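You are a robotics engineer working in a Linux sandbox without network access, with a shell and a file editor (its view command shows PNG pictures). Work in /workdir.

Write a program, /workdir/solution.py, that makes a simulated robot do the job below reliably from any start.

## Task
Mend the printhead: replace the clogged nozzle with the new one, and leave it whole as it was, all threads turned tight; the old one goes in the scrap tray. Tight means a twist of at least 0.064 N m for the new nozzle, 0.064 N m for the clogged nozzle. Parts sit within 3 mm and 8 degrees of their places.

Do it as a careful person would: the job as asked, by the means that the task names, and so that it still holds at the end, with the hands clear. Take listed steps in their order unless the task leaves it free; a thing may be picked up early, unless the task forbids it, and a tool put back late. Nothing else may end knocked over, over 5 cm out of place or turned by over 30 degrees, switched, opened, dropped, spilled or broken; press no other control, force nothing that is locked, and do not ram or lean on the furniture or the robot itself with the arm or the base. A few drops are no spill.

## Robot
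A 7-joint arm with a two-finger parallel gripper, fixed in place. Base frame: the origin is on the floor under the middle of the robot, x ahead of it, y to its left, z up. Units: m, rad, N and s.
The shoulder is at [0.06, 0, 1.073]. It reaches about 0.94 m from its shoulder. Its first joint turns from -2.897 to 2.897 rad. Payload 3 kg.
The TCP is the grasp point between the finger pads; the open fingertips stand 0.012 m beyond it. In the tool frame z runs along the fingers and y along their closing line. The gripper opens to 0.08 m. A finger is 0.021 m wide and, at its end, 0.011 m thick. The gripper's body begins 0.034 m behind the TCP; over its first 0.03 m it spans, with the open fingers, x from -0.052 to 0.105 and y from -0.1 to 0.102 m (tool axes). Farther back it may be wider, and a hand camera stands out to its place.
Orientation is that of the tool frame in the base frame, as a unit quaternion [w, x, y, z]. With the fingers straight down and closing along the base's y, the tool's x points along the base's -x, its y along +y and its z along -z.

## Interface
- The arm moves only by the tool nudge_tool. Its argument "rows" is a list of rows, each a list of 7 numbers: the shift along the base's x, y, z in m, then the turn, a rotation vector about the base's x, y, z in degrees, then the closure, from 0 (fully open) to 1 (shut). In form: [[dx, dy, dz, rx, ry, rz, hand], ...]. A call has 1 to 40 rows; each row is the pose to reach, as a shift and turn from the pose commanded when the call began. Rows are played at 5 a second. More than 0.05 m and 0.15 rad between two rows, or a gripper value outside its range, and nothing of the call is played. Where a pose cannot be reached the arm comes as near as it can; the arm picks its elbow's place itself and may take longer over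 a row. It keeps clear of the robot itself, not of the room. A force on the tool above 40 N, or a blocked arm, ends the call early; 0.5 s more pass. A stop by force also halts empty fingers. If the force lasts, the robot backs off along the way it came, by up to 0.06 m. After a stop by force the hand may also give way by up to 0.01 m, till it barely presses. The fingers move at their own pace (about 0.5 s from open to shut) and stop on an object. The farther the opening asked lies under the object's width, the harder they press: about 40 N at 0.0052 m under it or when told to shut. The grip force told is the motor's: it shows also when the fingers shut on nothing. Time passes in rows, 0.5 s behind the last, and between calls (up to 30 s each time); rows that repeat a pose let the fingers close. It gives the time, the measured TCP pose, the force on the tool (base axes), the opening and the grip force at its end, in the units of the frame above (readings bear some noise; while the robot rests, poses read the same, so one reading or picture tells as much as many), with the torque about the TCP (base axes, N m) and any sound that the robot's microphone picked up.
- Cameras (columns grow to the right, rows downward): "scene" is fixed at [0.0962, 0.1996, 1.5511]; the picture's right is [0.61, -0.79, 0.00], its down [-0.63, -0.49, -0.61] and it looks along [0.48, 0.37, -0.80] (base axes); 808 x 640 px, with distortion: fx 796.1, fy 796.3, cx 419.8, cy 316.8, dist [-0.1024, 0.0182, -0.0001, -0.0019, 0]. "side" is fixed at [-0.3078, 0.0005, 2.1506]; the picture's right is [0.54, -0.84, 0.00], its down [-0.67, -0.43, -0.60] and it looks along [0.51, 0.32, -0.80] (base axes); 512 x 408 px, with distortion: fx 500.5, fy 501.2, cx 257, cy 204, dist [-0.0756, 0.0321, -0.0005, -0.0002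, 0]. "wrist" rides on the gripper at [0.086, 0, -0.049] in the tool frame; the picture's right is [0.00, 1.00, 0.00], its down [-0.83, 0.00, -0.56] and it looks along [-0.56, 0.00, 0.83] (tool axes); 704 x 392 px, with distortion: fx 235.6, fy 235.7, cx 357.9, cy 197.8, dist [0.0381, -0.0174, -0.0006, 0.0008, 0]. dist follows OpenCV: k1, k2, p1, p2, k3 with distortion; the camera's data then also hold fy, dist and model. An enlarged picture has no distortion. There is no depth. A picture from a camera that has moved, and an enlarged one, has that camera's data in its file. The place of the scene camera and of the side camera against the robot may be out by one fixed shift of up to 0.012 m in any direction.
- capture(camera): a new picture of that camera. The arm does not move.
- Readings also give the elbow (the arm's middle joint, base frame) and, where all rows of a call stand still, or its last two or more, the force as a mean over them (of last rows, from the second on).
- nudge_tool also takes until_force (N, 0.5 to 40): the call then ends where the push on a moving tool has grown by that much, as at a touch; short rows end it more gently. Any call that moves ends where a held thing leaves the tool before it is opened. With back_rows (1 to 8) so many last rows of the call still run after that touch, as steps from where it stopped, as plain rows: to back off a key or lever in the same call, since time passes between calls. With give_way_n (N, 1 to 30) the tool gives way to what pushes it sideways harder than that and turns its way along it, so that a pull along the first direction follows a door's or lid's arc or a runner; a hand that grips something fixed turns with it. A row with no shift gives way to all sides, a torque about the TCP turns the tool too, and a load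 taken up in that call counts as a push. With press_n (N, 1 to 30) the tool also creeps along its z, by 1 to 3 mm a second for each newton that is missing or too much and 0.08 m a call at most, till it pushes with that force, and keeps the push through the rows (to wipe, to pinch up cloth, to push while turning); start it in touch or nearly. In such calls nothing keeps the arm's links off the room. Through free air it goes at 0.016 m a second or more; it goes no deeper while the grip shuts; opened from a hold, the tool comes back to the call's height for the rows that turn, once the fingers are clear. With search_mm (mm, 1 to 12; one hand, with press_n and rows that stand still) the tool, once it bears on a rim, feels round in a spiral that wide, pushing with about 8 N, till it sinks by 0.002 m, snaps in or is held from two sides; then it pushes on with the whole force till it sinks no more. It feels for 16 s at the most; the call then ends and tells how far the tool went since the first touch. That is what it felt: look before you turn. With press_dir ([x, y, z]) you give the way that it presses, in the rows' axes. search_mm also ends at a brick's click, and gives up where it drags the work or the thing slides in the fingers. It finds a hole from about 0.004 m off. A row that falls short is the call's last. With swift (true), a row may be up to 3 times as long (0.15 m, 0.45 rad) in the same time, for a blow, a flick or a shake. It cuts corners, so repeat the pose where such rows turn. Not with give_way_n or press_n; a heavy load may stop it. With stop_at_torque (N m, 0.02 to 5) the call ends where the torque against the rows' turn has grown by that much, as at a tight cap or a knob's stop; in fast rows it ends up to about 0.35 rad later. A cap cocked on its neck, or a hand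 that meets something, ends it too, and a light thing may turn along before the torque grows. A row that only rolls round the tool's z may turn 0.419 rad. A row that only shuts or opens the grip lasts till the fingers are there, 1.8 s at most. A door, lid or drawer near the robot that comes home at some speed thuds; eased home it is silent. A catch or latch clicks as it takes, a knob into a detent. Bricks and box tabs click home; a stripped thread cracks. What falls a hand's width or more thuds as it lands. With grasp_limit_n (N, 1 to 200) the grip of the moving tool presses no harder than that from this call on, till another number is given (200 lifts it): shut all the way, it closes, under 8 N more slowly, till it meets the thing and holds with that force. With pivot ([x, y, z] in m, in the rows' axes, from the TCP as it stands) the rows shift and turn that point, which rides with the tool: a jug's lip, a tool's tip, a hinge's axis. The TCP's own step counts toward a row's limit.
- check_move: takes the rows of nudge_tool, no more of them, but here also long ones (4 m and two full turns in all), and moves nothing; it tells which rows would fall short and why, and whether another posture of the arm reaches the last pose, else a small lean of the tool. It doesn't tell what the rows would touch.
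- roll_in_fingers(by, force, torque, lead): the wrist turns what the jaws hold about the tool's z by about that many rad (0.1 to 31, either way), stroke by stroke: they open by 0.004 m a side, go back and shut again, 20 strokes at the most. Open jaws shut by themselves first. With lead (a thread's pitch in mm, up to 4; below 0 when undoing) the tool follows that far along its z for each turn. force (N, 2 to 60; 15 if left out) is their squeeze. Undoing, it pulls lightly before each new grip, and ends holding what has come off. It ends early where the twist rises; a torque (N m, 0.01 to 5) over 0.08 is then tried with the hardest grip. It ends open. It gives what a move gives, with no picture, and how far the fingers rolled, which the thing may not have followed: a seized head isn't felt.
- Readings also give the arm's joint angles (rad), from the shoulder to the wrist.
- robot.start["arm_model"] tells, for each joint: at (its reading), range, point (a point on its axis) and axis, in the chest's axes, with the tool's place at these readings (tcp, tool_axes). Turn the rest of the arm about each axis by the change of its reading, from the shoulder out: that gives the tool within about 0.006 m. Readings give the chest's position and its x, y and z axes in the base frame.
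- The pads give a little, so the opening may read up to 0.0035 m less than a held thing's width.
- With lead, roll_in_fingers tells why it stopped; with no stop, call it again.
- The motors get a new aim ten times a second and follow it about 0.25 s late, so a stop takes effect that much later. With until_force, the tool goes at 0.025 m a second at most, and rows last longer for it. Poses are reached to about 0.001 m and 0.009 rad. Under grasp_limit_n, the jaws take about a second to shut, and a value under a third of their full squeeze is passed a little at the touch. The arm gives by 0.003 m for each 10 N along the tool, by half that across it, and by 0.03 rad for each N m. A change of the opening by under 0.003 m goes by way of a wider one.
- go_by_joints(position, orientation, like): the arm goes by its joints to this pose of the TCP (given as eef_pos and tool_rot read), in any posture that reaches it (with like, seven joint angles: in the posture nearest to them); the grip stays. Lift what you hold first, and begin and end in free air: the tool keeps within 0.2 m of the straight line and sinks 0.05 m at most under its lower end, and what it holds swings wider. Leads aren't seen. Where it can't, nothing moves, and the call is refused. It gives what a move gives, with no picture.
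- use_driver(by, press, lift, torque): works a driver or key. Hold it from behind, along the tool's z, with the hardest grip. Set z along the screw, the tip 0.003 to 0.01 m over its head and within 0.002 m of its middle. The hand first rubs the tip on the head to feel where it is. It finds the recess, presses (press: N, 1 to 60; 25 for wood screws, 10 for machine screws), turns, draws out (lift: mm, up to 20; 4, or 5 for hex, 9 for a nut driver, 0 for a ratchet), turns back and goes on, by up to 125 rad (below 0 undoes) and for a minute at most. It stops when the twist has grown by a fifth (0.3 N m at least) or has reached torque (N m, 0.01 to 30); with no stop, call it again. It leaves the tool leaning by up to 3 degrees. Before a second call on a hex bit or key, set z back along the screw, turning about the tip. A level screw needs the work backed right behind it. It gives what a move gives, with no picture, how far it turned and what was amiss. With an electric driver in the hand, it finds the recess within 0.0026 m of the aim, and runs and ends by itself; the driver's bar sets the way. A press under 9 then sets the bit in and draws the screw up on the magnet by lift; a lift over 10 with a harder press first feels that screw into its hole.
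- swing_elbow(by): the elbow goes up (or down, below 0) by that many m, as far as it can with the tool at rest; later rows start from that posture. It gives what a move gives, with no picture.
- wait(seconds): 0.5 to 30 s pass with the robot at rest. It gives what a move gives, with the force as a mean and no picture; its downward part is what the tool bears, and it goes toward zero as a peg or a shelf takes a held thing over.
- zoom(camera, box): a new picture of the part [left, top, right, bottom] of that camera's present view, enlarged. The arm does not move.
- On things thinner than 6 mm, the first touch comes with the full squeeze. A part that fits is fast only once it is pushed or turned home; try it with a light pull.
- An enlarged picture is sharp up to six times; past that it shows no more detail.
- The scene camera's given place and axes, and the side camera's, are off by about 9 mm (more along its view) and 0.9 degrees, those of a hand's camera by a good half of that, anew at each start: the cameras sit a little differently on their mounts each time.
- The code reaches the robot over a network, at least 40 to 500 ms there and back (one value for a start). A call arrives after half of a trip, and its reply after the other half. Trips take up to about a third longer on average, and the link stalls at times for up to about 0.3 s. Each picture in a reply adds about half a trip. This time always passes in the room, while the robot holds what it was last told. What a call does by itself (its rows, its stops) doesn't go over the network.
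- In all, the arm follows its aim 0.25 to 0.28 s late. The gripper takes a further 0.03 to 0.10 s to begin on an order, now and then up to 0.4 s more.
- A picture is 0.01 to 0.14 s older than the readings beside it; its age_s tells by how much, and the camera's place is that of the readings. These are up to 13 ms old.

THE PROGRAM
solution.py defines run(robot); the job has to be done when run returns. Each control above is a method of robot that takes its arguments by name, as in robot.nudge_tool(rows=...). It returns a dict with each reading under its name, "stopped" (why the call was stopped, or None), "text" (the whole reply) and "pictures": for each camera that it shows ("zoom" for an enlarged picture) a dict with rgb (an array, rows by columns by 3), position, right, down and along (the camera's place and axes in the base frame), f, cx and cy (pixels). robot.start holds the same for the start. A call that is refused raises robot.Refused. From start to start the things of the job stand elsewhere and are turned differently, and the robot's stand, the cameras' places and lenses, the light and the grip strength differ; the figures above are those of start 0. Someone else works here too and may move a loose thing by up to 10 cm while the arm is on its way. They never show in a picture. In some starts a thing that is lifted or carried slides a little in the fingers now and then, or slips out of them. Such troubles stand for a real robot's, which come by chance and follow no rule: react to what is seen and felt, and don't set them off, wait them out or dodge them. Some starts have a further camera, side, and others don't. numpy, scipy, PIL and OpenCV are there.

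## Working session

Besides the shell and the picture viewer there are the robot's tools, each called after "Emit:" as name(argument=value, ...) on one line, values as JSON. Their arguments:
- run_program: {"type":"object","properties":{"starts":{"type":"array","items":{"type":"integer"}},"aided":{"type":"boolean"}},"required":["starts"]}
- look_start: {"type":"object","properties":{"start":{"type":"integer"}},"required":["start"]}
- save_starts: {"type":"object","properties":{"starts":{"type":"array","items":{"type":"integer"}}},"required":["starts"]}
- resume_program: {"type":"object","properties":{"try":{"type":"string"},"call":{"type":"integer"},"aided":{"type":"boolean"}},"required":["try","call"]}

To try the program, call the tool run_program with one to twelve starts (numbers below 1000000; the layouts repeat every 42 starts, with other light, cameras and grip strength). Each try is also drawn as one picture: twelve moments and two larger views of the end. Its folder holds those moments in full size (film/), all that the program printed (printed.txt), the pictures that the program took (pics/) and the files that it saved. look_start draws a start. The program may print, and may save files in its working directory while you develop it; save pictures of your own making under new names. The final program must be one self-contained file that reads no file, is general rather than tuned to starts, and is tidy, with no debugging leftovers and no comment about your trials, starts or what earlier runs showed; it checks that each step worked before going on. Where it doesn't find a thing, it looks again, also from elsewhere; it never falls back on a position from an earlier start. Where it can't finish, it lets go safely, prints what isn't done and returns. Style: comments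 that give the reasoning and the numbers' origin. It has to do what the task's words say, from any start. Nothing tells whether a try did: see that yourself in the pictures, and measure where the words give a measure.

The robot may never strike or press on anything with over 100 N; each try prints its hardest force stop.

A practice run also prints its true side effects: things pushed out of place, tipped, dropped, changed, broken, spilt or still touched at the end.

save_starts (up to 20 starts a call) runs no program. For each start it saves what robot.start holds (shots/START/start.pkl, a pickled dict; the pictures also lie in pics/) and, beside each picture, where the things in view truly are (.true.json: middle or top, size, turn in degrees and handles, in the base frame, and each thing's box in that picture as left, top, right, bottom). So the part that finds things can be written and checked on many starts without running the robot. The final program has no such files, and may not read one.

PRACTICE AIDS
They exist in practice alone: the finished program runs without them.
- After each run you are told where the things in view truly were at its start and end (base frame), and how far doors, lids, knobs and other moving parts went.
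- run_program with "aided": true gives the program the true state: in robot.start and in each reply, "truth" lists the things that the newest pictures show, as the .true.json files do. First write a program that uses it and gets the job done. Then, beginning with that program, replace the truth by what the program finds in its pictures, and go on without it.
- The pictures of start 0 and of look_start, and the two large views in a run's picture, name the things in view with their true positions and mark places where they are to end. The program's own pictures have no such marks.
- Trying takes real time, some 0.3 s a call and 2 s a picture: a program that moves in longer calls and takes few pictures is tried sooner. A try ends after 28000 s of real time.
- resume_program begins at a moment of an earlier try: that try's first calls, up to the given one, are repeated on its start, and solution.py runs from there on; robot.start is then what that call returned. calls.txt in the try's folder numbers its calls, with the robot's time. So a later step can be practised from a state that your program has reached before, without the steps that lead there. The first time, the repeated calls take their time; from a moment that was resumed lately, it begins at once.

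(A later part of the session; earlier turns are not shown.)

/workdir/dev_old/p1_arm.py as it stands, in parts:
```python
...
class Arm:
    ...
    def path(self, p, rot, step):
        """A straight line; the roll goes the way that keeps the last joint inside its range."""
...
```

Emit:
run_program(starts=[350365,873524,171743,571118,730397,250782,399187,490077,412968,884534,747208,38902])

```text
start 350365: the program ran to its end; ended at 501 s after 195 calls; force stops 0; side effects: none; picture: runs/043_start350365/film.png
truly, at the start (base frame, m): new nozzle middle [0.34, 0.451, 0.76], turned -110.0 degrees; heater cover middle [0.53, 0.456, 0.818], turned 0.0 degrees; clogged nozzle middle [0.53, 0.456, 0.821], turned 0.0 degrees; scrap tray top [0.358, 0.544, 0.744], turned 14.0 degrees; nozzle block middle [0.413, 0.434, 0.753], turned 26.0 degrees; long finger link middle [0.217, 0.424, 0.795], turned to 85.0 degrees (shut 0.0, open 95.0); long finger tip middle [0.219, 0.399, 0.777], turned to 85.0 degrees (shut 0.0, open 95.0); ring finger tip middle [0.164, 0.448, 0.852], turned to 0.0 degrees (shut 0.0, open 95.0); printed long finger middle [0.217, 0.447, 0.78], turned 0.0 degrees; ring finger link middle [0.169, 0.448, 0.814], turned to 0.0 degrees (shut 0.0, open 95.0); printed ring finger middle [0.171, 0.448, 0.78], turned 0.0 degrees
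truly, at the end (base frame, m): new nozzle middle [0.53, 0.456, 0.821], turned -110.0 degrees; heater cover middle [0.53, 0.456, 0.818], turned 0.0 degrees; clogged nozzle middle [0.36, 0.56, 0.752], turned 177.0 degrees; scrap tray top [0.358, 0.544, 0.744], turned 14.0 degrees; nozzle block middle [0.413, 0.434, 0.753], turned 26.0 degrees; long finger link middle [0.217, 0.424, 0.795], turned to 85.0 degrees (shut 0.0, open 95.0); ring finger tip middle [0.164, 0.448, 0.852], turned to 0.0 degrees (shut 0.0, open 95.0); long finger tip middle [0.219, 0.399, 0.777], turned to 85.0 degrees (shut 0.0, open 95.0); printed long finger middle [0.217, 0.447, 0.78], turned 0.0 degrees; ring finger link middle [0.169, 0.448, 0.814], turned to 0.0 degrees (shut 0.0, open 95.0); scrap tray middle [0.358, 0.544, 0.751], turned 14.0 degrees; printed ring finger middle [0.171, 0.448, 0.78], turned 0.0 degrees; thumb tip middle [0.125, 0.448, 0.82], turned to 0.0 degrees (shut 0.0, open 95.0); index finger tip middle [0.091, 0.448, 0.85], turned to 0.0 degrees (shut 0.0, open 95.0); printed thumb middle [0.125, 0.448, 0.78], turned 0.0 degrees; index finger link middle [0.083, 0.448, 0.814], turned to 0.0 degrees (shut 0.0, open 95.0)
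truly, parts that move: long finger link turns from 0 (shut) to 95 (open) degrees: 85 at the start, 85 to 85 on the way, 85 at the end; long finger tip turns from 0 (shut) to 95 (open) degrees: 85 at the start, 85 to 85 on the way, 85 at the end; ring finger tip turns from 0 (shut) to 95 (open) degrees: 0 at the start, 0 to 0 on the way, 0 at the end; ring finger link turns from 0 (shut) to 95 (open) degrees: 0 at the start, 0 to 0 on the way, 0 at the end; thumb tip turns from 0 (shut) to 95 (open) degrees: 0 at the start, 0 to 0 on the way, 0 at the end; index finger tip turns from 0 (shut) to 95 (open) degrees: 0 at the start, 0 to 0 on the way, 0 at the end; index finger link turns from 0 (shut) to 95 (open) degrees: 0 at the start, 0 to 0 on the way, 0 at the end
The printhead is mended.

start 873524: the program ran to its end; ended at 582 s after 211 calls; force stops 0; side effects: none; picture: runs/043_start873524/film.png
truly, at the start (base frame, m): new nozzle middle [0.317, 0.508, 0.76], turned 74.0 degrees; heater cover middle [0.43, 0.506, 0.818], turned 0.0 degrees; clogged nozzle middle [0.43, 0.506, 0.821], turned 0.0 degrees; scrap tray top [0.433, 0.607, 0.744], turned 44.0 degrees; index finger tip middle [-0.009, 0.498, 0.85], turned to 0.0 degrees (shut 0.0, open 95.0); ring finger tip middle [0.064, 0.498, 0.852], turned to 0.0 degrees (shut 0.0, open 95.0); index finger link middle [-0.017, 0.498, 0.814], turned to 0.0 degrees (shut 0.0, open 95.0); thumb tip middle [0.025, 0.498, 0.82], turned to 0.0 degrees (shut 0.0, open 95.0); little finger link middle [-0.067, 0.48, 0.795], turned to 85.0 degrees (shut 0.0, open 95.0); little finger tip middle [-0.066, 0.461, 0.782], turned to 85.0 degrees (shut 0.0, open 95.0); ring finger link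 middle [0.068, 0.498, 0.814], turned to 0.0 degrees (shut 0.0, open 95.0); printed little finger middle [-0.067, 0.497, 0.78], turned 0.0 degrees; printed index finger middle [-0.021, 0.498, 0.78], turned 0.0 degrees; printed thumb middle [0.025, 0.498, 0.78], turned 0.0 degrees; printed ring finger middle [0.071, 0.498, 0.78], turned 0.0 degrees; long finger link middle [0.117, 0.474, 0.795], turned to 85.0 degrees (shut 0.0, open 95.0)
truly, at the end (base frame, m): new nozzle middle [0.43, 0.506, 0.821], turned 119.0 degrees; heater cover middle [0.43, 0.506, 0.818], turned 0.0 degrees; clogged nozzle middle [0.437, 0.6, 0.752], turned -152.0 degrees; scrap tray top [0.433, 0.606, 0.744], turned 44.0 degrees; nozzle block middle [0.418, 0.414, 0.753], turned 7.0 degrees; long finger link middle [0.117, 0.474, 0.795], turned to 85.0 degrees (shut 0.0, open 95.0); long finger tip middle [0.119, 0.449, 0.777], turned to 85.0 degrees (shut 0.0, open 95.0); ring finger tip middle [0.064, 0.498, 0.852], turned to 0.0 degrees (shut 0.0, open 95.0); printed long finger middle [0.117, 0.497, 0.78], turned 0.0 degrees; ring finger link middle [0.068, 0.498, 0.814], turned to 0.0 degrees (shut 0.0, open 95.0); printed ring finger middle [0.071, 0.498, 0.78], turned 0.0 degrees; scrap tray middle [0.433, 0.606, 0.751], turned 44.0 degrees; thumb tip middle [0.025, 0.498, 0.82], turned to 0.0 degrees (shut 0.0, open 95.0); index finger tip middle [-0.009, 0.498, 0.85], turned to 0.0 degrees (shut 0.0, open 95.0); printed thumb middle [0.025, 0.498, 0.78], turned 0.0 degrees; index finger link middle [-0.017, 0.498, 0.814], turned to 0.0 degrees (shut 0.0, open 95.0)
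truly, parts that move: index finger tip turns from 0 (shut) to 95 (open) degrees: 0 at the start, 0 to 0 on the way, 0 at the end; ring finger tip turns from 0 (shut) to 95 (open) degrees: 0 at the start, 0 to 0 on the way, 0 at the end; index finger link turns from 0 (shut) to 95 (open) degrees: 0 at the start, 0 to 0 on the way, 0 at the end; thumb tip turns from 0 (shut) to 95 (open) degrees: 0 at the start, 0 to 0 on the way, 0 at the end; little finger link turns from 0 (shut) to 95 (open) degrees: 85 at the start, 85 to 85 on the way, 85 at the end; little finger tip turns from 0 (shut) to 95 (open) degrees: 85 at the start, 85 to 85 on the way, 85 at the end; ring finger link turns from 0 (shut) to 95 (open) degrees: 0 at the start, 0 to 0 on the way, 0 at the end; long finger link turns from 0 (shut) to 95 (open) degrees: 85 at the start, 85 to 85 on the way, 85 at the end
Trying again: the cover is not in the fingers.
The printhead is mended.

start 171743: the program ran to its end; ended at 586 s after 195 calls; force stops 0; side effects: none; picture: runs/043_start171743/film.png
truly, at the start (base frame, m): new nozzle middle [0.383, 0.646, 0.748], turned -163.0 degrees; heater cover middle [0.48, 0.556, 0.818], turned 0.0 degrees; scrap tray top [0.576, 0.489, 0.744], turned 99.0 degrees; ring finger tip middle [0.114, 0.548, 0.852], turned to 0.0 degrees (shut 0.0, open 95.0); index finger tip middle [0.041, 0.548, 0.85], turned to 0.0 degrees (shut 0.0, open 95.0); ring finger link middle [0.119, 0.548, 0.814], turned to 0.0 degrees (shut 0.0, open 95.0); long finger link middle [0.167, 0.524, 0.795], turned to 85.0 degrees (shut 0.0, open 95.0); thumb tip middle [0.075, 0.548, 0.82], turned to 0.0 degrees (shut 0.0, open 95.0); long finger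 tip middle [0.169, 0.499, 0.777], turned to 85.0 degrees (shut 0.0, open 95.0); printed long finger middle [0.167, 0.547, 0.78], turned 0.0 degrees; index finger link middle [0.033, 0.548, 0.814], turned to 0.0 degrees (shut 0.0, open 95.0); printed ring finger middle [0.121, 0.548, 0.78], turned 0.0 degrees; printed thumb middle [0.075, 0.548, 0.78], turned 0.0 degrees; printed index finger middle [0.029, 0.548, 0.78], turned 0.0 degrees; little finger link middle [-0.017, 0.53, 0.795], turned to 85.0 degrees (shut 0.0, open 95.0); little finger tip middle [-0.015, 0.511, 0.782], turned to 85.0 degrees (shut 0.0, open 95.0)
truly, at the end (base frame, m): new nozzle middle [0.48, 0.556, 0.821], turned 97.0 degrees; heater cover middle [0.48, 0.556, 0.818], turned -1.0 degrees; clogged nozzle middle [0.585, 0.488, 0.752], turned 101.0 degrees; scrap tray top [0.576, 0.489, 0.744], turned 99.0 degrees; nozzle block middle [0.356, 0.576, 0.753], turned -37.0 degrees; long finger link middle [0.167, 0.524, 0.795], turned to 85.0 degrees (shut 0.0, open 95.0); long finger tip middle [0.169, 0.499, 0.777], turned to 85.0 degrees (shut 0.0, open 95.0); ring finger tip middle [0.114, 0.548, 0.852], turned to 0.0 degrees (shut 0.0, open 95.0); printed long finger middle [0.167, 0.547, 0.78], turned 0.0 degrees; scrap tray middle [0.576, 0.489, 0.751], turned 99.0 degrees; ring finger link middle [0.119, 0.548, 0.814], turned to 0.0 degrees (shut 0.0, open 95.0); printed ring finger middle [0.121, 0.548, 0.78], turned 0.0 degrees; thumb tip middle [0.075, 0.548, 0.82], turned to 0.0 degrees (shut 0.0, open 95.0); index finger tip middle [0.041, 0.548, 0.85], turned to 0.0 degrees (shut 0.0, open 95.0); printed thumb middle [0.075, 0.548, 0.78], turned 0.0 degrees; index finger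 link middle [0.033, 0.548, 0.814], turned to 0.0 degrees (shut 0.0, open 95.0)
truly, parts that move: ring finger tip turns from 0 (shut) to 95 (open) degrees: 0 at the start, 0 to 0 on the way, 0 at the end; index finger tip turns from 0 (shut) to 95 (open) degrees: 0 at the start, 0 to 0 on the way, 0 at the end; ring finger link turns from 0 (shut) to 95 (open) degrees: 0 at the start, 0 to 0 on the way, 0 at the end; long finger link turns from 0 (shut) to 95 (open) degrees: 85 at the start, 85 to 85 on the way, 85 at the end; thumb tip turns from 0 (shut) to 95 (open) degrees: 0 at the start, 0 to 0 on the way, 0 at the end; long finger tip turns from 0 (shut) to 95 (open) degrees: 85 at the start, 85 to 85 on the way, 85 at the end; index finger link turns from 0 (shut) to 95 (open) degrees: 0 at the start, 0 to 0 on the way, 0 at the end; little finger link turns from 0 (shut) to 95 (open) degrees: 85 at the start, 85 to 85 on the way, 85 at the end
The printhead is mended.

start 571118: the program ran to its end; ended at 503 s after 195 calls; force stops 0; side effects: none; picture: runs/043_start571118/film.png
truly, at the start (base frame, m): new nozzle middle [0.402, 0.504, 0.76], turned -37.0 degrees; heater cover middle [0.63, 0.556, 0.818], turned 0.0 degrees; clogged nozzle middle [0.63, 0.556, 0.821], turned 0.0 degrees; scrap tray top [0.533, 0.639, 0.744], turned 6.0 degrees; nozzle block middle [0.557, 0.456, 0.753], turned 10.0 degrees; long finger tip middle [0.319, 0.499, 0.777], turned to 85.0 degrees (shut 0.0, open 95.0)
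truly, at the end (base frame, m): new nozzle middle [0.63, 0.556, 0.821], turned -173.0 degrees; heater cover middle [0.63, 0.556, 0.818], turned 0.0 degrees; clogged nozzle middle [0.535, 0.627, 0.752], turned -173.0 degrees; scrap tray top [0.534, 0.64, 0.744], turned 6.0 degrees; nozzle block middle [0.557, 0.456, 0.753], turned 10.0 degrees; long finger link middle [0.317, 0.524, 0.795], turned to 85.0 degrees (shut 0.0, open 95.0); ring finger tip middle [0.264, 0.548, 0.852], turned to 0.0 degrees (shut 0.0, open 95.0); long finger tip middle [0.319, 0.499, 0.777], turned to 85.0 degrees (shut 0.0, open 95.0); printed long finger middle [0.317, 0.547, 0.78], turned 0.0 degrees; ring finger link middle [0.269, 0.548, 0.814], turned to 0.0 degrees (shut 0.0, open 95.0); scrap tray middle [0.534, 0.64, 0.751], turned 6.0 degrees; printed ring finger middle [0.271, 0.548, 0.78], turned 0.0 degrees; thumb tip middle [0.225, 0.548, 0.82], turned to 0.0 degrees (shut 0.0, open 95.0); index finger tip middle [0.191, 0.548, 0.85], turned to 0.0 degrees (shut 0.0, open 95.0); printed thumb middle [0.225, 0.548, 0.78], turned 0.0 degrees; index finger link middle [0.183, 0.548, 0.814], turned to 0.0 degrees (shut 0.0, open 95.0)
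truly, parts that move: long finger tip turns from 0 (shut) to 95 (open) degrees: 85 at the start, 85 to 85 on the way, 85 at the end; long finger link turns from 0 (shut) to 95 (open) degrees: 85 at the start, 85 to 85 on the way, 85 at the end; ring finger tip turns from 0 (shut) to 95 (open) degrees: 0 at the start, 0 to 0 on the way, 0 at the end; ring finger link turns from 0 (shut) to 95 (open) degrees: 0 at the start, 0 to 0 on the way, 0 at the end; thumb tip turns from 0 (shut) to 95 (open) degrees: 0 at the start, 0 to 0 on the way, 0 at the end; index finger tip turns from 0 (shut) to 95 (open) degrees: 0 at the start, 0 to 0 on the way, 0 at the end; index finger link turns from 0 (shut) to 95 (open) degrees: 0 at the start, 0 to 0 on the way, 0 at the end
The printhead is mended.

start 730397: the program ran to its end; ended at 564 s after 195 calls; force stops 0; side effects: none; picture: runs/043_start730397/film.png
truly, at the start (base frame, m): new nozzle middle [0.364, 0.642, 0.76], turned 132.0 degrees; heater cover middle [0.48, 0.606, 0.818], turned 0.0 degrees; clogged nozzle middle [0.48, 0.606, 0.821], turned 0.0 degrees; scrap tray top [0.343, 0.714, 0.744], turned 4.0 degrees; ring finger tip middle [0.114, 0.598, 0.852], turned to 0.0 degrees (shut 0.0, open 95.0); index finger tip middle [0.041, 0.598, 0.85], turned to 0.0 degrees (shut 0.0, open 95.0); ring finger link middle [0.118, 0.598, 0.814], turned to 0.0 degrees (shut 0.0, open 95.0); thumb tip middle [0.075, 0.598, 0.82], turned to 0.0 degrees (shut 0.0, open 95.0); long finger link middle [0.167, 0.574, 0.795], turned to 85.0 degrees (shut 0.0, open 95.0); long finger tip middle [0.169, 0.549, 0.777], turned to 85.0 degrees (shut 0.0, open 95.0); index finger link middle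 [0.033, 0.598, 0.814], turned to 0.0 degrees (shut 0.0, open 95.0); printed ring finger middle [0.121, 0.598, 0.78], turned 0.0 degrees; printed long finger middle [0.167, 0.597, 0.78], turned 0.0 degrees; printed thumb middle [0.075, 0.598, 0.78], turned 0.0 degrees; little finger link middle [-0.017, 0.58, 0.795], turned to 85.0 degrees (shut 0.0, open 95.0); little finger tip middle [-0.016, 0.561, 0.782], turned to 85.0 degrees (shut 0.0, open 95.0)
truly, at the end (base frame, m): new nozzle middle [0.48, 0.606, 0.821], turned 57.0 degrees; heater cover middle [0.48, 0.606, 0.818], turned 1.0 degrees; clogged nozzle middle [0.335, 0.707, 0.752], turned 140.0 degrees; scrap tray top [0.343, 0.715, 0.744], turned 4.0 degrees; nozzle block middle [0.318, 0.574, 0.753], turned -11.0 degrees; long finger link middle [0.167, 0.574, 0.795], turned to 85.0 degrees (shut 0.0, open 95.0); long finger tip middle [0.169, 0.549, 0.777], turned to 85.0 degrees (shut 0.0, open 95.0); ring finger tip middle [0.114, 0.598, 0.852], turned to 0.0 degrees (shut 0.0, open 95.0); printed long finger middle [0.167, 0.597, 0.78], turned 0.0 degrees; ring finger link middle [0.118, 0.598, 0.814], turned to 0.0 degrees (shut 0.0, open 95.0); scrap tray middle [0.343, 0.715, 0.751], turned 4.0 degrees; printed ring finger middle [0.121, 0.598, 0.78], turned 0.0 degrees; thumb tip middle [0.075, 0.598, 0.82], turned to 0.0 degrees (shut 0.0, open 95.0); index finger tip middle [0.041, 0.598, 0.85], turned to 0.0 degrees (shut 0.0, open 95.0); printed thumb middle [0.075, 0.598, 0.78], turned 0.0 degrees; index finger link middle [0.033, 0.598, 0.814], turned to 0.0 degrees (shut 0.0, open 95.0)
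truly, parts that move: ring finger tip turns from 0 (shut) to 95 (open) degrees: 0 at the start, 0 to 0 on the way, 0 at the end; index finger tip turns from 0 (shut) to 95 (open) degrees: 0 at the start, 0 to 0 on the way, 0 at the end; ring finger link turns from 0 (shut) to 95 (open) degrees: 0 at the start, 0 to 0 on the way, 0 at the end; thumb tip turns from 0 (shut) to 95 (open) degrees: 0 at the start, 0 to 0 on the way, 0 at the end; long finger link turns from 0 (shut) to 95 (open) degrees: 85 at the start, 85 to 85 on the way, 85 at the end; long finger tip turns from 0 (shut) to 95 (open) degrees: 85 at the start, 85 to 85 on the way, 85 at the end; index finger link turns from 0 (shut) to 95 (open) degrees: 0 at the start, 0 to 0 on the way, 0 at the end; little finger link turns from 0 (shut) to 95 (open) degrees: 85 at the start, 85 to 85 on the way, 85 at the end
The printhead is mended.

start 250782: the program ran to its end; ended at 659 s after 256 calls; force stops 0; side effects: none; picture: runs/043_start250782/film.png
truly, at the start (base frame, m): new nozzle middle [0.529, 0.484, 0.76], turned -152.0 degrees; heater cover middle [0.48, 0.556, 0.818], turned 0.0 degrees; scrap tray top [0.357, 0.529, 0.744], turned -175.0 degrees
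truly, at the end (base frame, m): new nozzle middle [0.48, 0.556, 0.821], turned 143.0 degrees; heater cover middle [0.48, 0.556, 0.818], turned 0.0 degrees; clogged nozzle middle [0.36, 0.53, 0.752], turned -85.0 degrees; scrap tray top [0.359, 0.53, 0.744], turned -175.0 degrees; scrap tray middle [0.359, 0.53, 0.751], turned -175.0 degrees; long finger link middle [0.167, 0.524, 0.795], turned to 85.0 degrees (shut 0.0, open 95.0); long finger tip middle [0.169, 0.499, 0.777], turned to 85.0 degrees (shut 0.0, open 95.0); ring finger tip middle [0.114, 0.548, 0.852], turned to 0.0 degrees (shut 0.0, open 95.0); printed long finger middle [0.167, 0.547, 0.78], turned 0.0 degrees; nozzle block middle [0.314, 0.629, 0.753], turned -12.0 degrees; ring finger link middle [0.119, 0.548, 0.814], turned to 0.0 degrees (shut 0.0, open 95.0); printed ring finger middle [0.121, 0.548, 0.78], turned 0.0 degrees; thumb tip middle [0.075, 0.548, 0.82], turned to 0.0 degrees (shut 0.0, open 95.0); index finger tip middle [0.041, 0.548, 0.85], turned to 0.0 degrees (shut 0.0, open 95.0); printed thumb middle [0.075, 0.548, 0.78], turned 0.0 degrees; leaflet middle [0.585, 0.74, 0.873], turned -9.0 degrees
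truly, parts that move: long finger link turns from 0 (shut) to 95 (open) degrees: 85 at the start, 85 to 85 on the way, 85 at the end; ring finger tip turns from 0 (shut) to 95 (open) degrees: 0 at the start, 0 to 0 on the way, 0 at the end; long finger tip turns from 0 (shut) to 95 (open) degrees: 85 at the start, 85 to 85 on the way, 85 at the end; ring finger link turns from 0 (shut) to 95 (open) degrees: 0 at the start, 0 to 0 on the way, 0 at the end; thumb tip turns from 0 (shut) to 95 (open) degrees: 0 at the start, 0 to 0 on the way, 0 at the end; index finger tip turns from 0 (shut) to 95 (open) degrees: 0 at the start, 0 to 0 on the way, 0 at the end; index finger link turns from 0 (shut) to 95 (open) degrees: 0 at the start, 0 to 0 on the way, 0 at the end
Trying again: the new nozzle is not in the fingers.
Trying again: the new nozzle is no longer where it was seen.
The printhead is mended.

start 399187: the program ran to its end; ended at 564 s after 197 calls; force stops 0; side effects: none; picture: runs/043_start399187/film.png
truly, at the start (base frame, m): new nozzle middle [0.348, 0.5, 0.76], turned 66.0 degrees; heater cover middle [0.58, 0.456, 0.818], turned 0.0 degrees; clogged nozzle middle [0.58, 0.456, 0.821], turned 0.0 degrees; scrap tray top [0.448, 0.563, 0.744], turned 5.0 degrees
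truly, at the end (base frame, m): new nozzle middle [0.58, 0.456, 0.821], turned 112.0 degrees; heater cover middle [0.58, 0.456, 0.818], turned 0.0 degrees; clogged nozzle middle [0.45, 0.566, 0.752], turned -173.0 degrees; scrap tray top [0.449, 0.564, 0.744], turned 5.0 degrees; nozzle block middle [0.435, 0.393, 0.753], turned 7.0 degrees; long finger link middle [0.267, 0.424, 0.795], turned to 85.0 degrees (shut 0.0, open 95.0); ring finger tip middle [0.214, 0.448, 0.852], turned to 0.0 degrees (shut 0.0, open 95.0); long finger tip middle [0.269, 0.399, 0.777], turned to 85.0 degrees (shut 0.0, open 95.0); printed long finger middle [0.267, 0.447, 0.78], turned 0.0 degrees; ring finger link middle [0.219, 0.448, 0.814], turned to 0.0 degrees (shut 0.0, open 95.0); printed ring finger middle [0.221, 0.448, 0.78], turned 0.0 degrees; scrap tray middle [0.449, 0.564, 0.751], turned 5.0 degrees; thumb tip middle [0.175, 0.448, 0.82], turned to 0.0 degrees (shut 0.0, open 95.0); index finger tip middle [0.141, 0.448, 0.85], turned to 0.0 degrees (shut 0.0, open 95.0); printed thumb middle [0.175, 0.448, 0.78], turned 0.0 degrees; index finger link middle [0.133, 0.448, 0.814], turned to 0.0 degrees (shut 0.0, open 95.0)
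truly, parts that move: ring finger tip turns from 0 (shut) to 95 (open) degrees: 0 at the start, 0 to 0 on the way, 0 at the end; long finger link turns from 0 (shut) to 95 (open) degrees: 85 at the start, 85 to 85 on the way, 85 at the end; long finger tip turns from 0 (shut) to 95 (open) degrees: 85 at the start, 85 to 85 on the way, 85 at the end; ring finger link turns from 0 (shut) to 95 (open) degrees: 0 at the start, 0 to 0 on the way, 0 at the end; thumb tip turns from 0 (shut) to 95 (open) degrees: 0 at the start, 0 to 0 on the way, 0 at the end; index finger tip turns from 0 (shut) to 95 (open) degrees: 0 at the start, 0 to 0 on the way, 0 at the end; index finger link turns from 0 (shut) to 95 (open) degrees: 0 at the start, 0 to 0 on the way, 0 at the end
The printhead is mended.

start 490077: the program ran to its end; ended at 512 s after 194 calls; force stops 0; side effects: none; picture: runs/043_start490077/film.png
truly, at the start (base frame, m): new nozzle middle [0.254, 0.524, 0.76], turned 114.0 degrees; heater cover middle [0.43, 0.556, 0.818], turned 0.0 degrees; clogged nozzle middle [0.43, 0.556, 0.821], turned 0.0 degrees; scrap tray top [0.298, 0.626, 0.744], turned -12.0 degrees; nozzle block middle [0.317, 0.465, 0.753], turned 34.0 degrees
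truly, at the end (base frame, m): new nozzle middle [0.43, 0.556, 0.821], turned 130.0 degrees; heater cover middle [0.43, 0.556, 0.818], turned 0.0 degrees; clogged nozzle middle [0.297, 0.624, 0.752], turned -42.0 degrees; scrap tray top [0.299, 0.628, 0.744], turned -12.0 degrees; nozzle block middle [0.317, 0.465, 0.753], turned 34.0 degrees; long finger link middle [0.117, 0.524, 0.795], turned to 85.0 degrees (shut 0.0, open 95.0); long finger tip middle [0.119, 0.499, 0.777], turned to 85.0 degrees (shut 0.0, open 95.0); ring finger tip middle [0.064, 0.548, 0.852], turned to 0.0 degrees (shut 0.0, open 95.0); printed long finger middle [0.117, 0.547, 0.78], turned 0.0 degrees; scrap tray middle [0.299, 0.628, 0.751], turned -12.0 degrees; ring finger link middle [0.069, 0.548, 0.814], turned to 0.0 degrees (shut 0.0, open 95.0); printed ring finger middle [0.071, 0.548, 0.78], turned 0.0 degrees; thumb tip middle [0.025, 0.548, 0.82], turned to 0.0 degrees (shut 0.0, open 95.0); index finger tip middle [-0.009, 0.548, 0.85], turned to 0.0 degrees (shut 0.0, open 95.0); printed thumb middle [0.025, 0.548, 0.78], turned 0.0 degrees; index finger link middle [-0.017, 0.548, 0.814], turned to 0.0 degrees (shut 0.0, open 95.0)
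truly, parts that move: ring finger tip turns from 0 (shut) to 95 (open) degrees: 0 at the start, 0 to 0 on the way, 0 at the end; long finger link turns from 0 (shut) to 95 (open) degrees: 85 at the start, 85 to 85 on the way, 85 at the end; long finger tip turns from 0 (shut) to 95 (open) degrees: 85 at the start, 85 to 85 on the way, 85 at the end; ring finger link turns from 0 (shut) to 95 (open) degrees: 0 at the start, 0 to 0 on the way, 0 at the end; thumb tip turns from 0 (shut) to 95 (open) degrees: 0 at the start, 0 to 0 on the way, 0 at the end; index finger tip turns from 0 (shut) to 95 (open) degrees: 0 at the start, 0 to 0 on the way, 0 at the end; index finger link turns from 0 (shut) to 95 (open) degrees: 0 at the start, 0 to 0 on the way, 0 at the end
The printhead is mended.

start 412968: the program ran to its end; ended at 506 s after 192 calls; force stops 0; side effects: none; picture: runs/043_start412968/film.png
truly, at the start (base frame, m): new nozzle middle [0.4, 0.512, 0.76], turned -166.0 degrees; heater cover middle [0.53, 0.506, 0.818], turned 0.0 degrees; clogged nozzle middle [0.53, 0.506, 0.821], turned 0.0 degrees; scrap tray top [0.392, 0.64, 0.744], turned 9.0 degrees; nozzle block middle [0.398, 0.431, 0.753], turned 0.0 degrees; long finger link middle [0.217, 0.474, 0.795], turned to 85.0 degrees (shut 0.0, open 95.0); long finger tip middle [0.219, 0.449, 0.777], turned to 85.0 degrees (shut 0.0, open 95.0); printed long finger middle [0.217, 0.497, 0.78], turned 0.0 degrees; thumb tip middle [0.125, 0.498, 0.82], turned to 0.0 degrees (shut 0.0, open 95.0); index finger tip middle [0.091, 0.498, 0.85], turned to 0.0 degrees (shut 0.0, open 95.0); index finger link middle [0.083, 0.498, 0.814], turned to 0.0 degrees (shut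 0.0, open 95.0); finger holder middle [0.125, 0.506, 0.758], turned 0.0 degrees; printed index finger middle [0.079, 0.498, 0.78], turned 0.0 degrees; scrap tray middle [0.392, 0.64, 0.751], turned 9.0 degrees; little finger link middle [0.033, 0.48, 0.795], turned to 85.0 degrees (shut 0.0, open 95.0)
truly, at the end (base frame, m): new nozzle middle [0.53, 0.506, 0.821], turned -166.0 degrees; heater cover middle [0.53, 0.506, 0.818], turned 1.0 degrees; clogged nozzle middle [0.391, 0.654, 0.752], turned -170.0 degrees; scrap tray top [0.392, 0.641, 0.744], turned 9.0 degrees; nozzle block middle [0.398, 0.431, 0.753], turned 0.0 degrees; long finger link middle [0.217, 0.474, 0.795], turned to 85.0 degrees (shut 0.0, open 95.0); ring finger tip middle [0.164, 0.498, 0.852], turned to 0.0 degrees (shut 0.0, open 95.0); long finger tip middle [0.219, 0.449, 0.777], turned to 85.0 degrees (shut 0.0, open 95.0); printed long finger middle [0.217, 0.497, 0.78], turned 0.0 degrees; ring finger link middle [0.169, 0.498, 0.814], turned to 0.0 degrees (shut 0.0, open 95.0); printed ring finger middle [0.171, 0.498, 0.78], turned 0.0 degrees; thumb tip middle [0.125, 0.498, 0.82], turned to 0.0 degrees (shut 0.0, open 95.0); scrap tray middle [0.392, 0.641, 0.751], turned 9.0 degrees; index finger tip middle [0.091, 0.498, 0.85], turned to 0.0 degrees (shut 0.0, open 95.0); printed thumb middle [0.125, 0.498, 0.78], turned 0.0 degrees; index finger link middle [0.083, 0.498, 0.814], turned to 0.0 degrees (shut 0.0, open 95.0)
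truly, parts that move: long finger link turns from 0 (shut) to 95 (open) degrees: 85 at the start, 85 to 85 on the way, 85 at the end; long finger tip turns from 0 (shut) to 95 (open) degrees: 85 at the start, 85 to 85 on the way, 85 at the end; thumb tip turns from 0 (shut) to 95 (open) degrees: 0 at the start, 0 to 0 on the way, 0 at the end; index finger tip turns from 0 (shut) to 95 (open) degrees: 0 at the start, 0 to 0 on the way, 0 at the end; index finger link turns from 0 (shut) to 95 (open) degrees: 0 at the start, 0 to 0 on the way, 0 at the end; little finger link turns from 0 (shut) to 95 (open) degrees: 85 at the start, 85 to 85 on the way, 85 at the end; ring finger tip turns from 0 (shut) to 95 (open) degrees: 0 at the start, 0 to 0 on the way, 0 at the end; ring finger link turns from 0 (shut) to 95 (open) degrees: 0 at the start, 0 to 0 on the way, 0 at the end
The printhead is mended.

start 884534: the program ran to its end; ended at 542 s after 197 calls; force stops 0; side effects: none; picture: runs/043_start884534/film.png
truly, at the start (base frame, m): new nozzle middle [0.376, 0.612, 0.76], turned 34.0 degrees; heater cover middle [0.28, 0.506, 0.818], turned 0.0 degrees; clogged nozzle middle [0.28, 0.506, 0.821], turned 0.0 degrees; scrap tray top [0.139, 0.597, 0.744], turned -13.0 degrees; desk lamp plug middle [0.688, -0.19, 1.04], turned -90.0 degrees
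truly, at the end (base frame, m): new nozzle middle [0.28, 0.506, 0.821], turned -116.0 degrees; heater cover middle [0.28, 0.506, 0.818], turned -1.0 degrees; clogged nozzle middle [0.137, 0.596, 0.752], turned -11.0 degrees; scrap tray top [0.14, 0.599, 0.744], turned -13.0 degrees; long finger link middle [-0.033, 0.474, 0.795], turned to 85.0 degrees (shut 0.0, open 95.0); long finger tip middle [-0.031, 0.449, 0.777], turned to 85.0 degrees (shut 0.0, open 95.0); nozzle block middle [0.254, 0.593, 0.753], turned 2.0 degrees; ring finger tip middle [-0.086, 0.498, 0.852], turned to 0.0 degrees (shut 0.0, open 95.0); printed long finger middle [-0.033, 0.497, 0.78], turned 0.0 degrees; scrap tray middle [0.14, 0.599, 0.751], turned -13.0 degrees; ring finger link middle [-0.082, 0.498, 0.814], turned to 0.0 degrees (shut 0.0, open 95.0); printed ring finger middle [-0.079, 0.498, 0.78], turned 0.0 degrees; thumb tip middle [-0.125, 0.498, 0.82], turned to 0.0 degrees (shut 0.0, open 95.0); index finger tip middle [-0.159, 0.498, 0.85], turned to 0.0 degrees (shut 0.0, open 95.0)
truly, parts that move: long finger link turns from 0 (shut) to 95 (open) degrees: 85 at the start, 85 to 85 on the way, 85 at the end; ring finger tip turns from 0 (shut) to 95 (open) degrees: 0 at the start, 0 to 0 on the way, 0 at the end; long finger tip turns from 0 (shut) to 95 (open) degrees: 85 at the start, 85 to 85 on the way, 85 at the end; ring finger link turns from 0 (shut) to 95 (open) degrees: 0 at the start, 0 to 0 on the way, 0 at the end; thumb tip turns from 0 (shut) to 95 (open) degrees: 0 at the start, 0 to 0 on the way, 0 at the end; index finger tip turns from 0 (shut) to 95 (open) degrees: 0 at the start, 0 to 0 on the way, 0 at the end; index finger link turns from 0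 (shut) to 95 (open) degrees: 0 at the start, 0 to 0 on the way, 0 at the end
The printhead is mended.

start 747208: the program ran to its end; ended at 581 s after 194 calls; force stops 0; side effects: none; picture: runs/043_start747208/film.png
truly, at the start (base frame, m): new nozzle middle [0.452, 0.387, 0.76], turned 53.0 degrees; heater cover middle [0.63, 0.456, 0.818], turned 0.0 degrees; scrap tray top [0.518, 0.554, 0.744], turned -129.0 degrees
truly, at the end (base frame, m): new nozzle middle [0.63, 0.456, 0.821], turned 68.0 degrees; heater cover middle [0.63, 0.456, 0.818], turned 0.0 degrees; clogged nozzle middle [0.531, 0.545, 0.752], turned 51.0 degrees; scrap tray top [0.518, 0.555, 0.744], turned -129.0 degrees; nozzle block middle [0.537, 0.403, 0.753], turned -32.0 degrees; long finger link middle [0.317, 0.424, 0.795], turned to 85.0 degrees (shut 0.0, open 95.0); ring finger tip middle [0.264, 0.448, 0.852], turned to 0.0 degrees (shut 0.0, open 95.0); long finger tip middle [0.319, 0.399, 0.777], turned to 85.0 degrees (shut 0.0, open 95.0); printed long finger middle [0.317, 0.447, 0.78], turned 0.0 degrees; ring finger link middle [0.269, 0.448, 0.814], turned to 0.0 degrees (shut 0.0, open 95.0); scrap tray middle [0.518, 0.555, 0.751], turned -129.0 degrees; printed ring finger middle [0.271, 0.448, 0.78], turned 0.0 degrees; thumb tip middle [0.225, 0.448, 0.82], turned to 0.0 degrees (shut 0.0, open 95.0); index finger tip middle [0.191, 0.448, 0.85], turned to 0.0 degrees (shut 0.0, open 95.0); printed thumb middle [0.225, 0.448, 0.78], turned 0.0 degrees; index finger link middle [0.183, 0.448, 0.814], turned to 0.0 degrees (shut 0.0, open 95.0)
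truly, parts that move: ring finger tip turns from 0 (shut) to 95 (open) degrees: 0 at the start, 0 to 0 on the way, 0 at the end; long finger link turns from 0 (shut) to 95 (open) degrees: 85 at the start, 85 to 85 on the way, 85 at the end; long finger tip turns from 0 (shut) to 95 (open) degrees: 85 at the start, 85 to 85 on the way, 85 at the end; ring finger link turns from 0 (shut) to 95 (open) degrees: 0 at the start, 0 to 0 on the way, 0 at the end; thumb tip turns from 0 (shut) to 95 (open) degrees: 0 at the start, 0 to 0 on the way, 0 at the end; index finger tip turns from 0 (shut) to 95 (open) degrees: 0 at the start, 0 to 0 on the way, 0 at the end; index finger link turns from 0 (shut) to 95 (open) degrees: 0 at the start, 0 to 0 on the way, 0 at the end
The printhead is mended.

start 38902: the program ran to its end; ended at 571 s after 190 calls; force stops 0; side effects: none; picture: runs/043_start38902/film.png
truly, at the start (base frame, m): new nozzle middle [0.585, 0.163, 0.76], turned -70.0 degrees; heater cover middle [0.803, 0.054, 0.818], turned -45.0 degrees; scrap tray top [0.876, 0.152, 0.744], turned -48.0 degrees; ring finger tip middle [0.539, 0.307, 0.852], turned to 0.0 degrees (shut 0.0, open 95.0); index finger tip middle [0.487, 0.359, 0.85], turned to 0.0 degrees (shut 0.0, open 95.0); long finger link middle [0.559, 0.253, 0.795], turned to 85.0 degrees (shut 0.0, open 95.0); ring finger link middle [0.542, 0.304, 0.814], turned to 0.0 degrees (shut 0.0, open 95.0); long finger tip middle [0.543, 0.234, 0.777], turned to 85.0 degrees (shut 0.0, open 95.0); thumb tip middle [0.511, 0.334, 0.82], turned to 0.0 degrees (shut 0.0, open 95.0); index finger link middle [0.482, 0.364, 0.814], turned to 0.0 degrees (shut 0.0, open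 95.0); printed long finger middle [0.576, 0.269, 0.78], turned -45.0 degrees; printed ring finger middle [0.544, 0.302, 0.78], turned -45.0 degrees; printed thumb middle [0.511, 0.334, 0.78], turned -45.0 degrees; little finger tip middle [0.421, 0.372, 0.782], turned to 85.0 degrees (shut 0.0, open 95.0); little finger link middle [0.433, 0.387, 0.795], turned to 85.0 degrees (shut 0.0, open 95.0); printed index finger middle [0.479, 0.367, 0.78], turned -45.0 degrees
truly, at the end (base frame, m): new nozzle middle [0.803, 0.054, 0.821], turned -174.0 degrees; heater cover middle [0.803, 0.054, 0.818], turned -45.0 degrees; clogged nozzle middle [0.858, 0.148, 0.752], turned 103.0 degrees; scrap tray top [0.877, 0.152, 0.744], turned -48.0 degrees; nozzle block middle [0.694, 0.172, 0.753], turned -78.0 degrees; long finger link middle [0.559, 0.253, 0.795], turned to 85.0 degrees (shut 0.0, open 95.0); ring finger tip middle [0.539, 0.307, 0.852], turned to 0.0 degrees (shut 0.0, open 95.0); long finger tip middle [0.543, 0.234, 0.777], turned to 85.0 degrees (shut 0.0, open 95.0); printed long finger middle [0.576, 0.269, 0.78], turned -45.0 degrees; ring finger link middle [0.542, 0.304, 0.814], turned to 0.0 degrees (shut 0.0, open 95.0); printed ring finger middle [0.544, 0.302, 0.78], turned -45.0 degrees; thumb tip middle [0.511, 0.334, 0.82], turned to 0.0 degrees (shut 0.0, open 95.0); scrap tray middle [0.877, 0.152, 0.751], turned -48.0 degrees; index finger tip middle [0.487, 0.359, 0.85], turned to 0.0 degrees (shut 0.0, open 95.0); printed thumb middle [0.511, 0.334, 0.78], turned -45.0 degrees; index finger link middle [0.482, 0.364, 0.814], turned to 0.0 degrees (shut 0.0, open 95.0)
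truly, parts that move: ring finger tip turns from 0 (shut) to 95 (open) degrees: 0 at the start, 0 to 0 on the way, 0 at the end; index finger tip turns from 0 (shut) to 95 (open) degrees: 0 at the start, 0 to 0 on the way, 0 at the end; long finger link turns from 0 (shut) to 95 (open) degrees: 85 at the start, 85 to 85 on the way, 85 at the end; ring finger link turns from 0 (shut) to 95 (open) degrees: 0 at the start, 0 to 0 on the way, 0 at the end; long finger tip turns from 0 (shut) to 95 (open) degrees: 85 at the start, 85 to 85 on the way, 85 at the end; thumb tip turns from 0 (shut) to 95 (open) degrees: 0 at the start, 0 to 0 on the way, 0 at the end; index finger link turns from 0 (shut) to 95 (open) degrees: 0 at the start, 0 to 0 on the way, 0 at the end; little finger tip turns from 0 (shut) to 95 (open) degrees: 85 at the start, 85 to 85 on the way, 85 at the end
The printhead is mended.
```

View /workdir/runs/043_start873524/film.png

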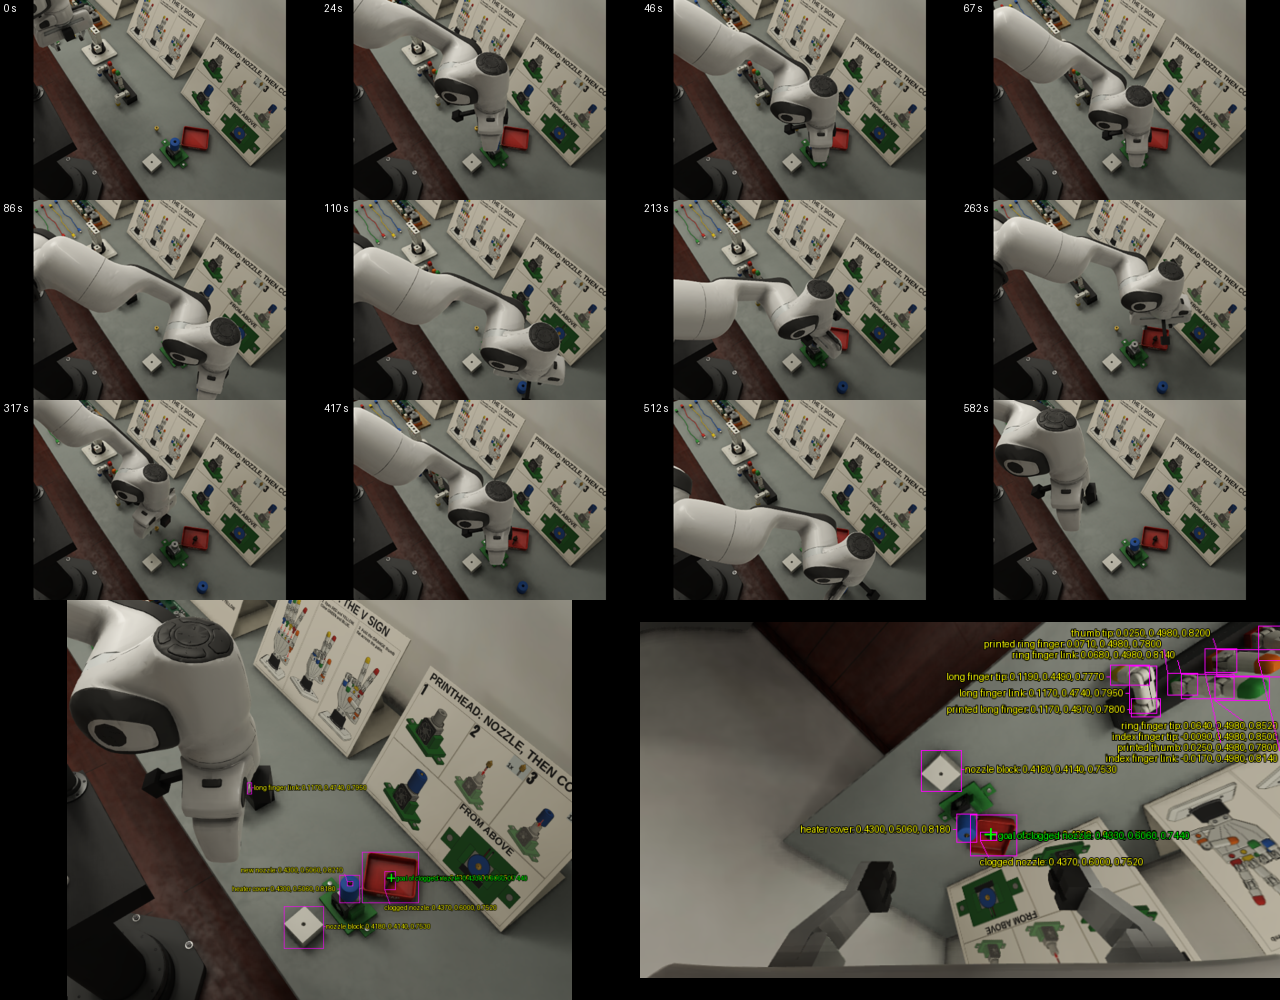

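View /workdir/runs/043_start250782/film.png

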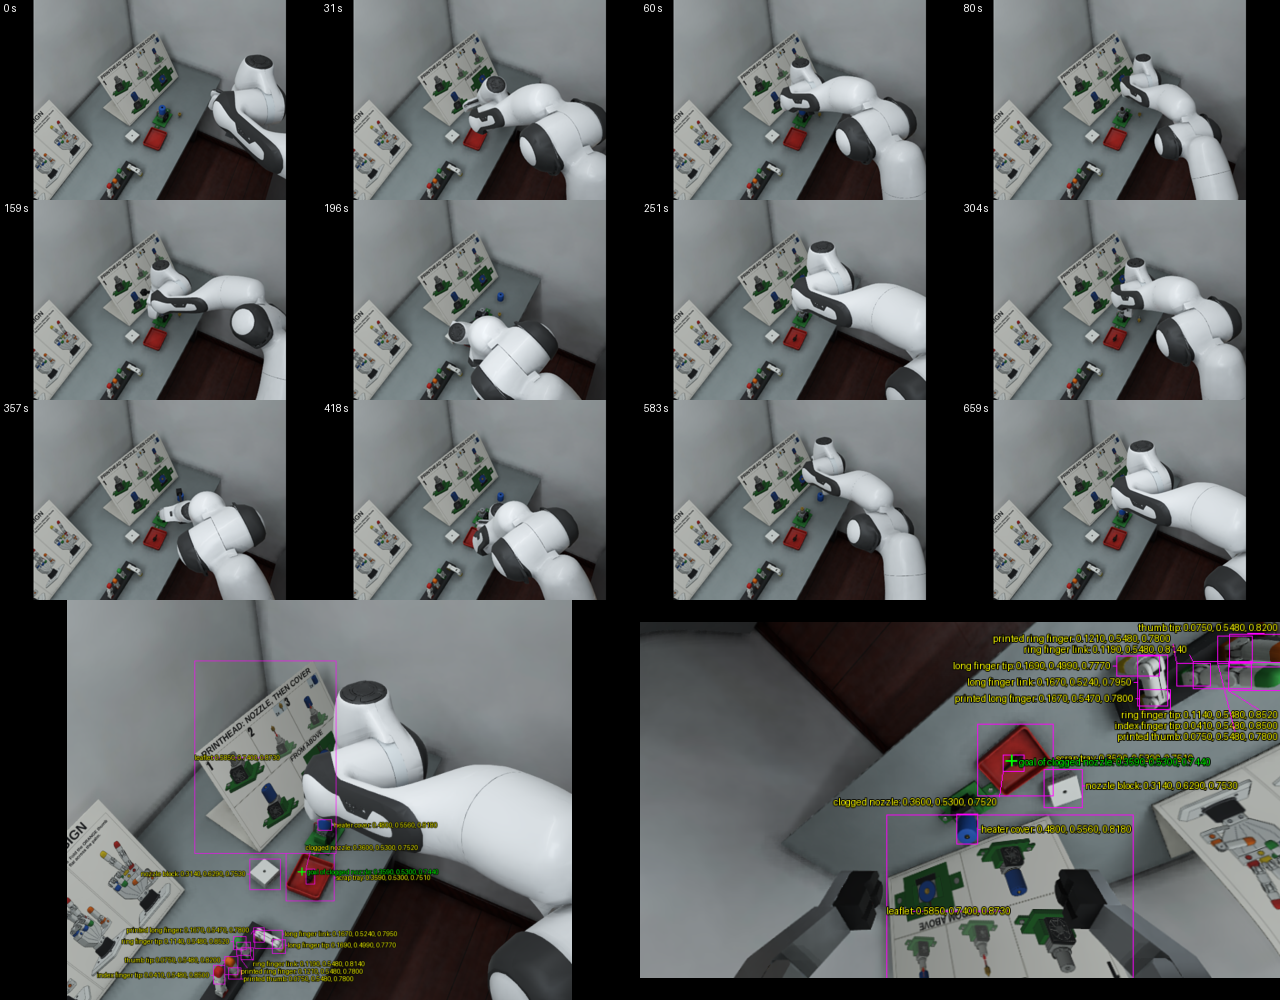

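```bash
cd /workdir; md5sum solution.py runs/04[123]_start*/solution.py | cut -c1-32 | sort | uniq -c; for r in runs/04[123]_start*; do echo -n "$r rolls $(grep -c roll_in $r/calls.txt) ; "; tr '\n' '|' < $r/printed.txt; echo; done
```

```text
     25 d98141ccf649431044df81392ca96519
runs/041_start30 rolls 5 ; The printhead is mended.|
runs/041_start31 rolls 5 ; The printhead is mended.|
runs/041_start32 rolls 5 ; The printhead is mended.|
runs/041_start33 rolls 5 ; The printhead is mended.|
runs/041_start34 rolls 5 ; The printhead is mended.|
runs/041_start35 rolls 5 ; The printhead is mended.|
runs/042_start36 rolls 5 ; The printhead is mended.|
runs/042_start37 rolls 5 ; The printhead is mended.|
runs/042_start38 rolls 5 ; The printhead is mended.|
runs/042_start39 rolls 5 ; The printhead is mended.|
runs/042_start40 rolls 5 ; Trying again: the cover is no longer where it was seen.|The printhead is mended.|
runs/042_start41 rolls 5 ; The printhead is mended.|
runs/043_start171743 rolls 5 ; The printhead is mended.|
runs/043_start250782 rolls 5 ; Trying again: the new nozzle is not in the fingers.|Trying again: the new nozzle is no longer where it was seen.|The printhead is mended.|
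runs/043_start350365 rolls 5 ; The printhead is mended.|
runs/043_start38902 rolls 5 ; The printhead is mended.|
runs/043_start399187 rolls 6 ; The printhead is mended.|
runs/043_start412968 rolls 5 ; The printhead is mended.|
runs/043_start490077 rolls 5 ; The printhead is mended.|
runs/043_start571118 rolls 5 ; The printhead is mended.|
runs/043_start730397 rolls 5 ; The printhead is mended.|
runs/043_start747208 rolls 5 ; The printhead is mended.|
runs/043_start873524 rolls 5 ; Trying again: the cover is not in the fingers.|The printhead is mended.|
runs/043_start884534 rolls 5 ; The printhead is mended.|
```

```bash
cd /workdir; python3 - <<'E'
from PIL import Image, ImageDraw
import glob,os
fs=[f for f in sorted(glob.glob('runs/043_start250782/pics/*.png')+glob.glob('runs/043_start250782/pics/*.jpg')) if 'zoom' in f]
print(len(fs),[os.path.basename(f)[:3] for f in fs])
fs=fs[11:31]
sheet=Image.new('RGB',(5*300,4*170))
for i,f in enumerate(fs):
    c=Image.open(f).convert('RGB').resize((300,170)); ImageDraw.Draw(c).text((4,4),os.path.basename(f),fill='yellow'); sheet.paste(c,(i%5*300,i//5*170))
sheet.save('/tmp/z.png')
E
```

```text
38 ['013', '015', '018', '021', '023', '026', '039', '043', '068', '072', '091', '093', '095', '114', '116', '118', '126', '131', '150', '152', '155', '164', '180', '182', '185', '192', '201', '204', '214', '216', '245', '247', '249', '256', '264', '268', '278', '280']
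```

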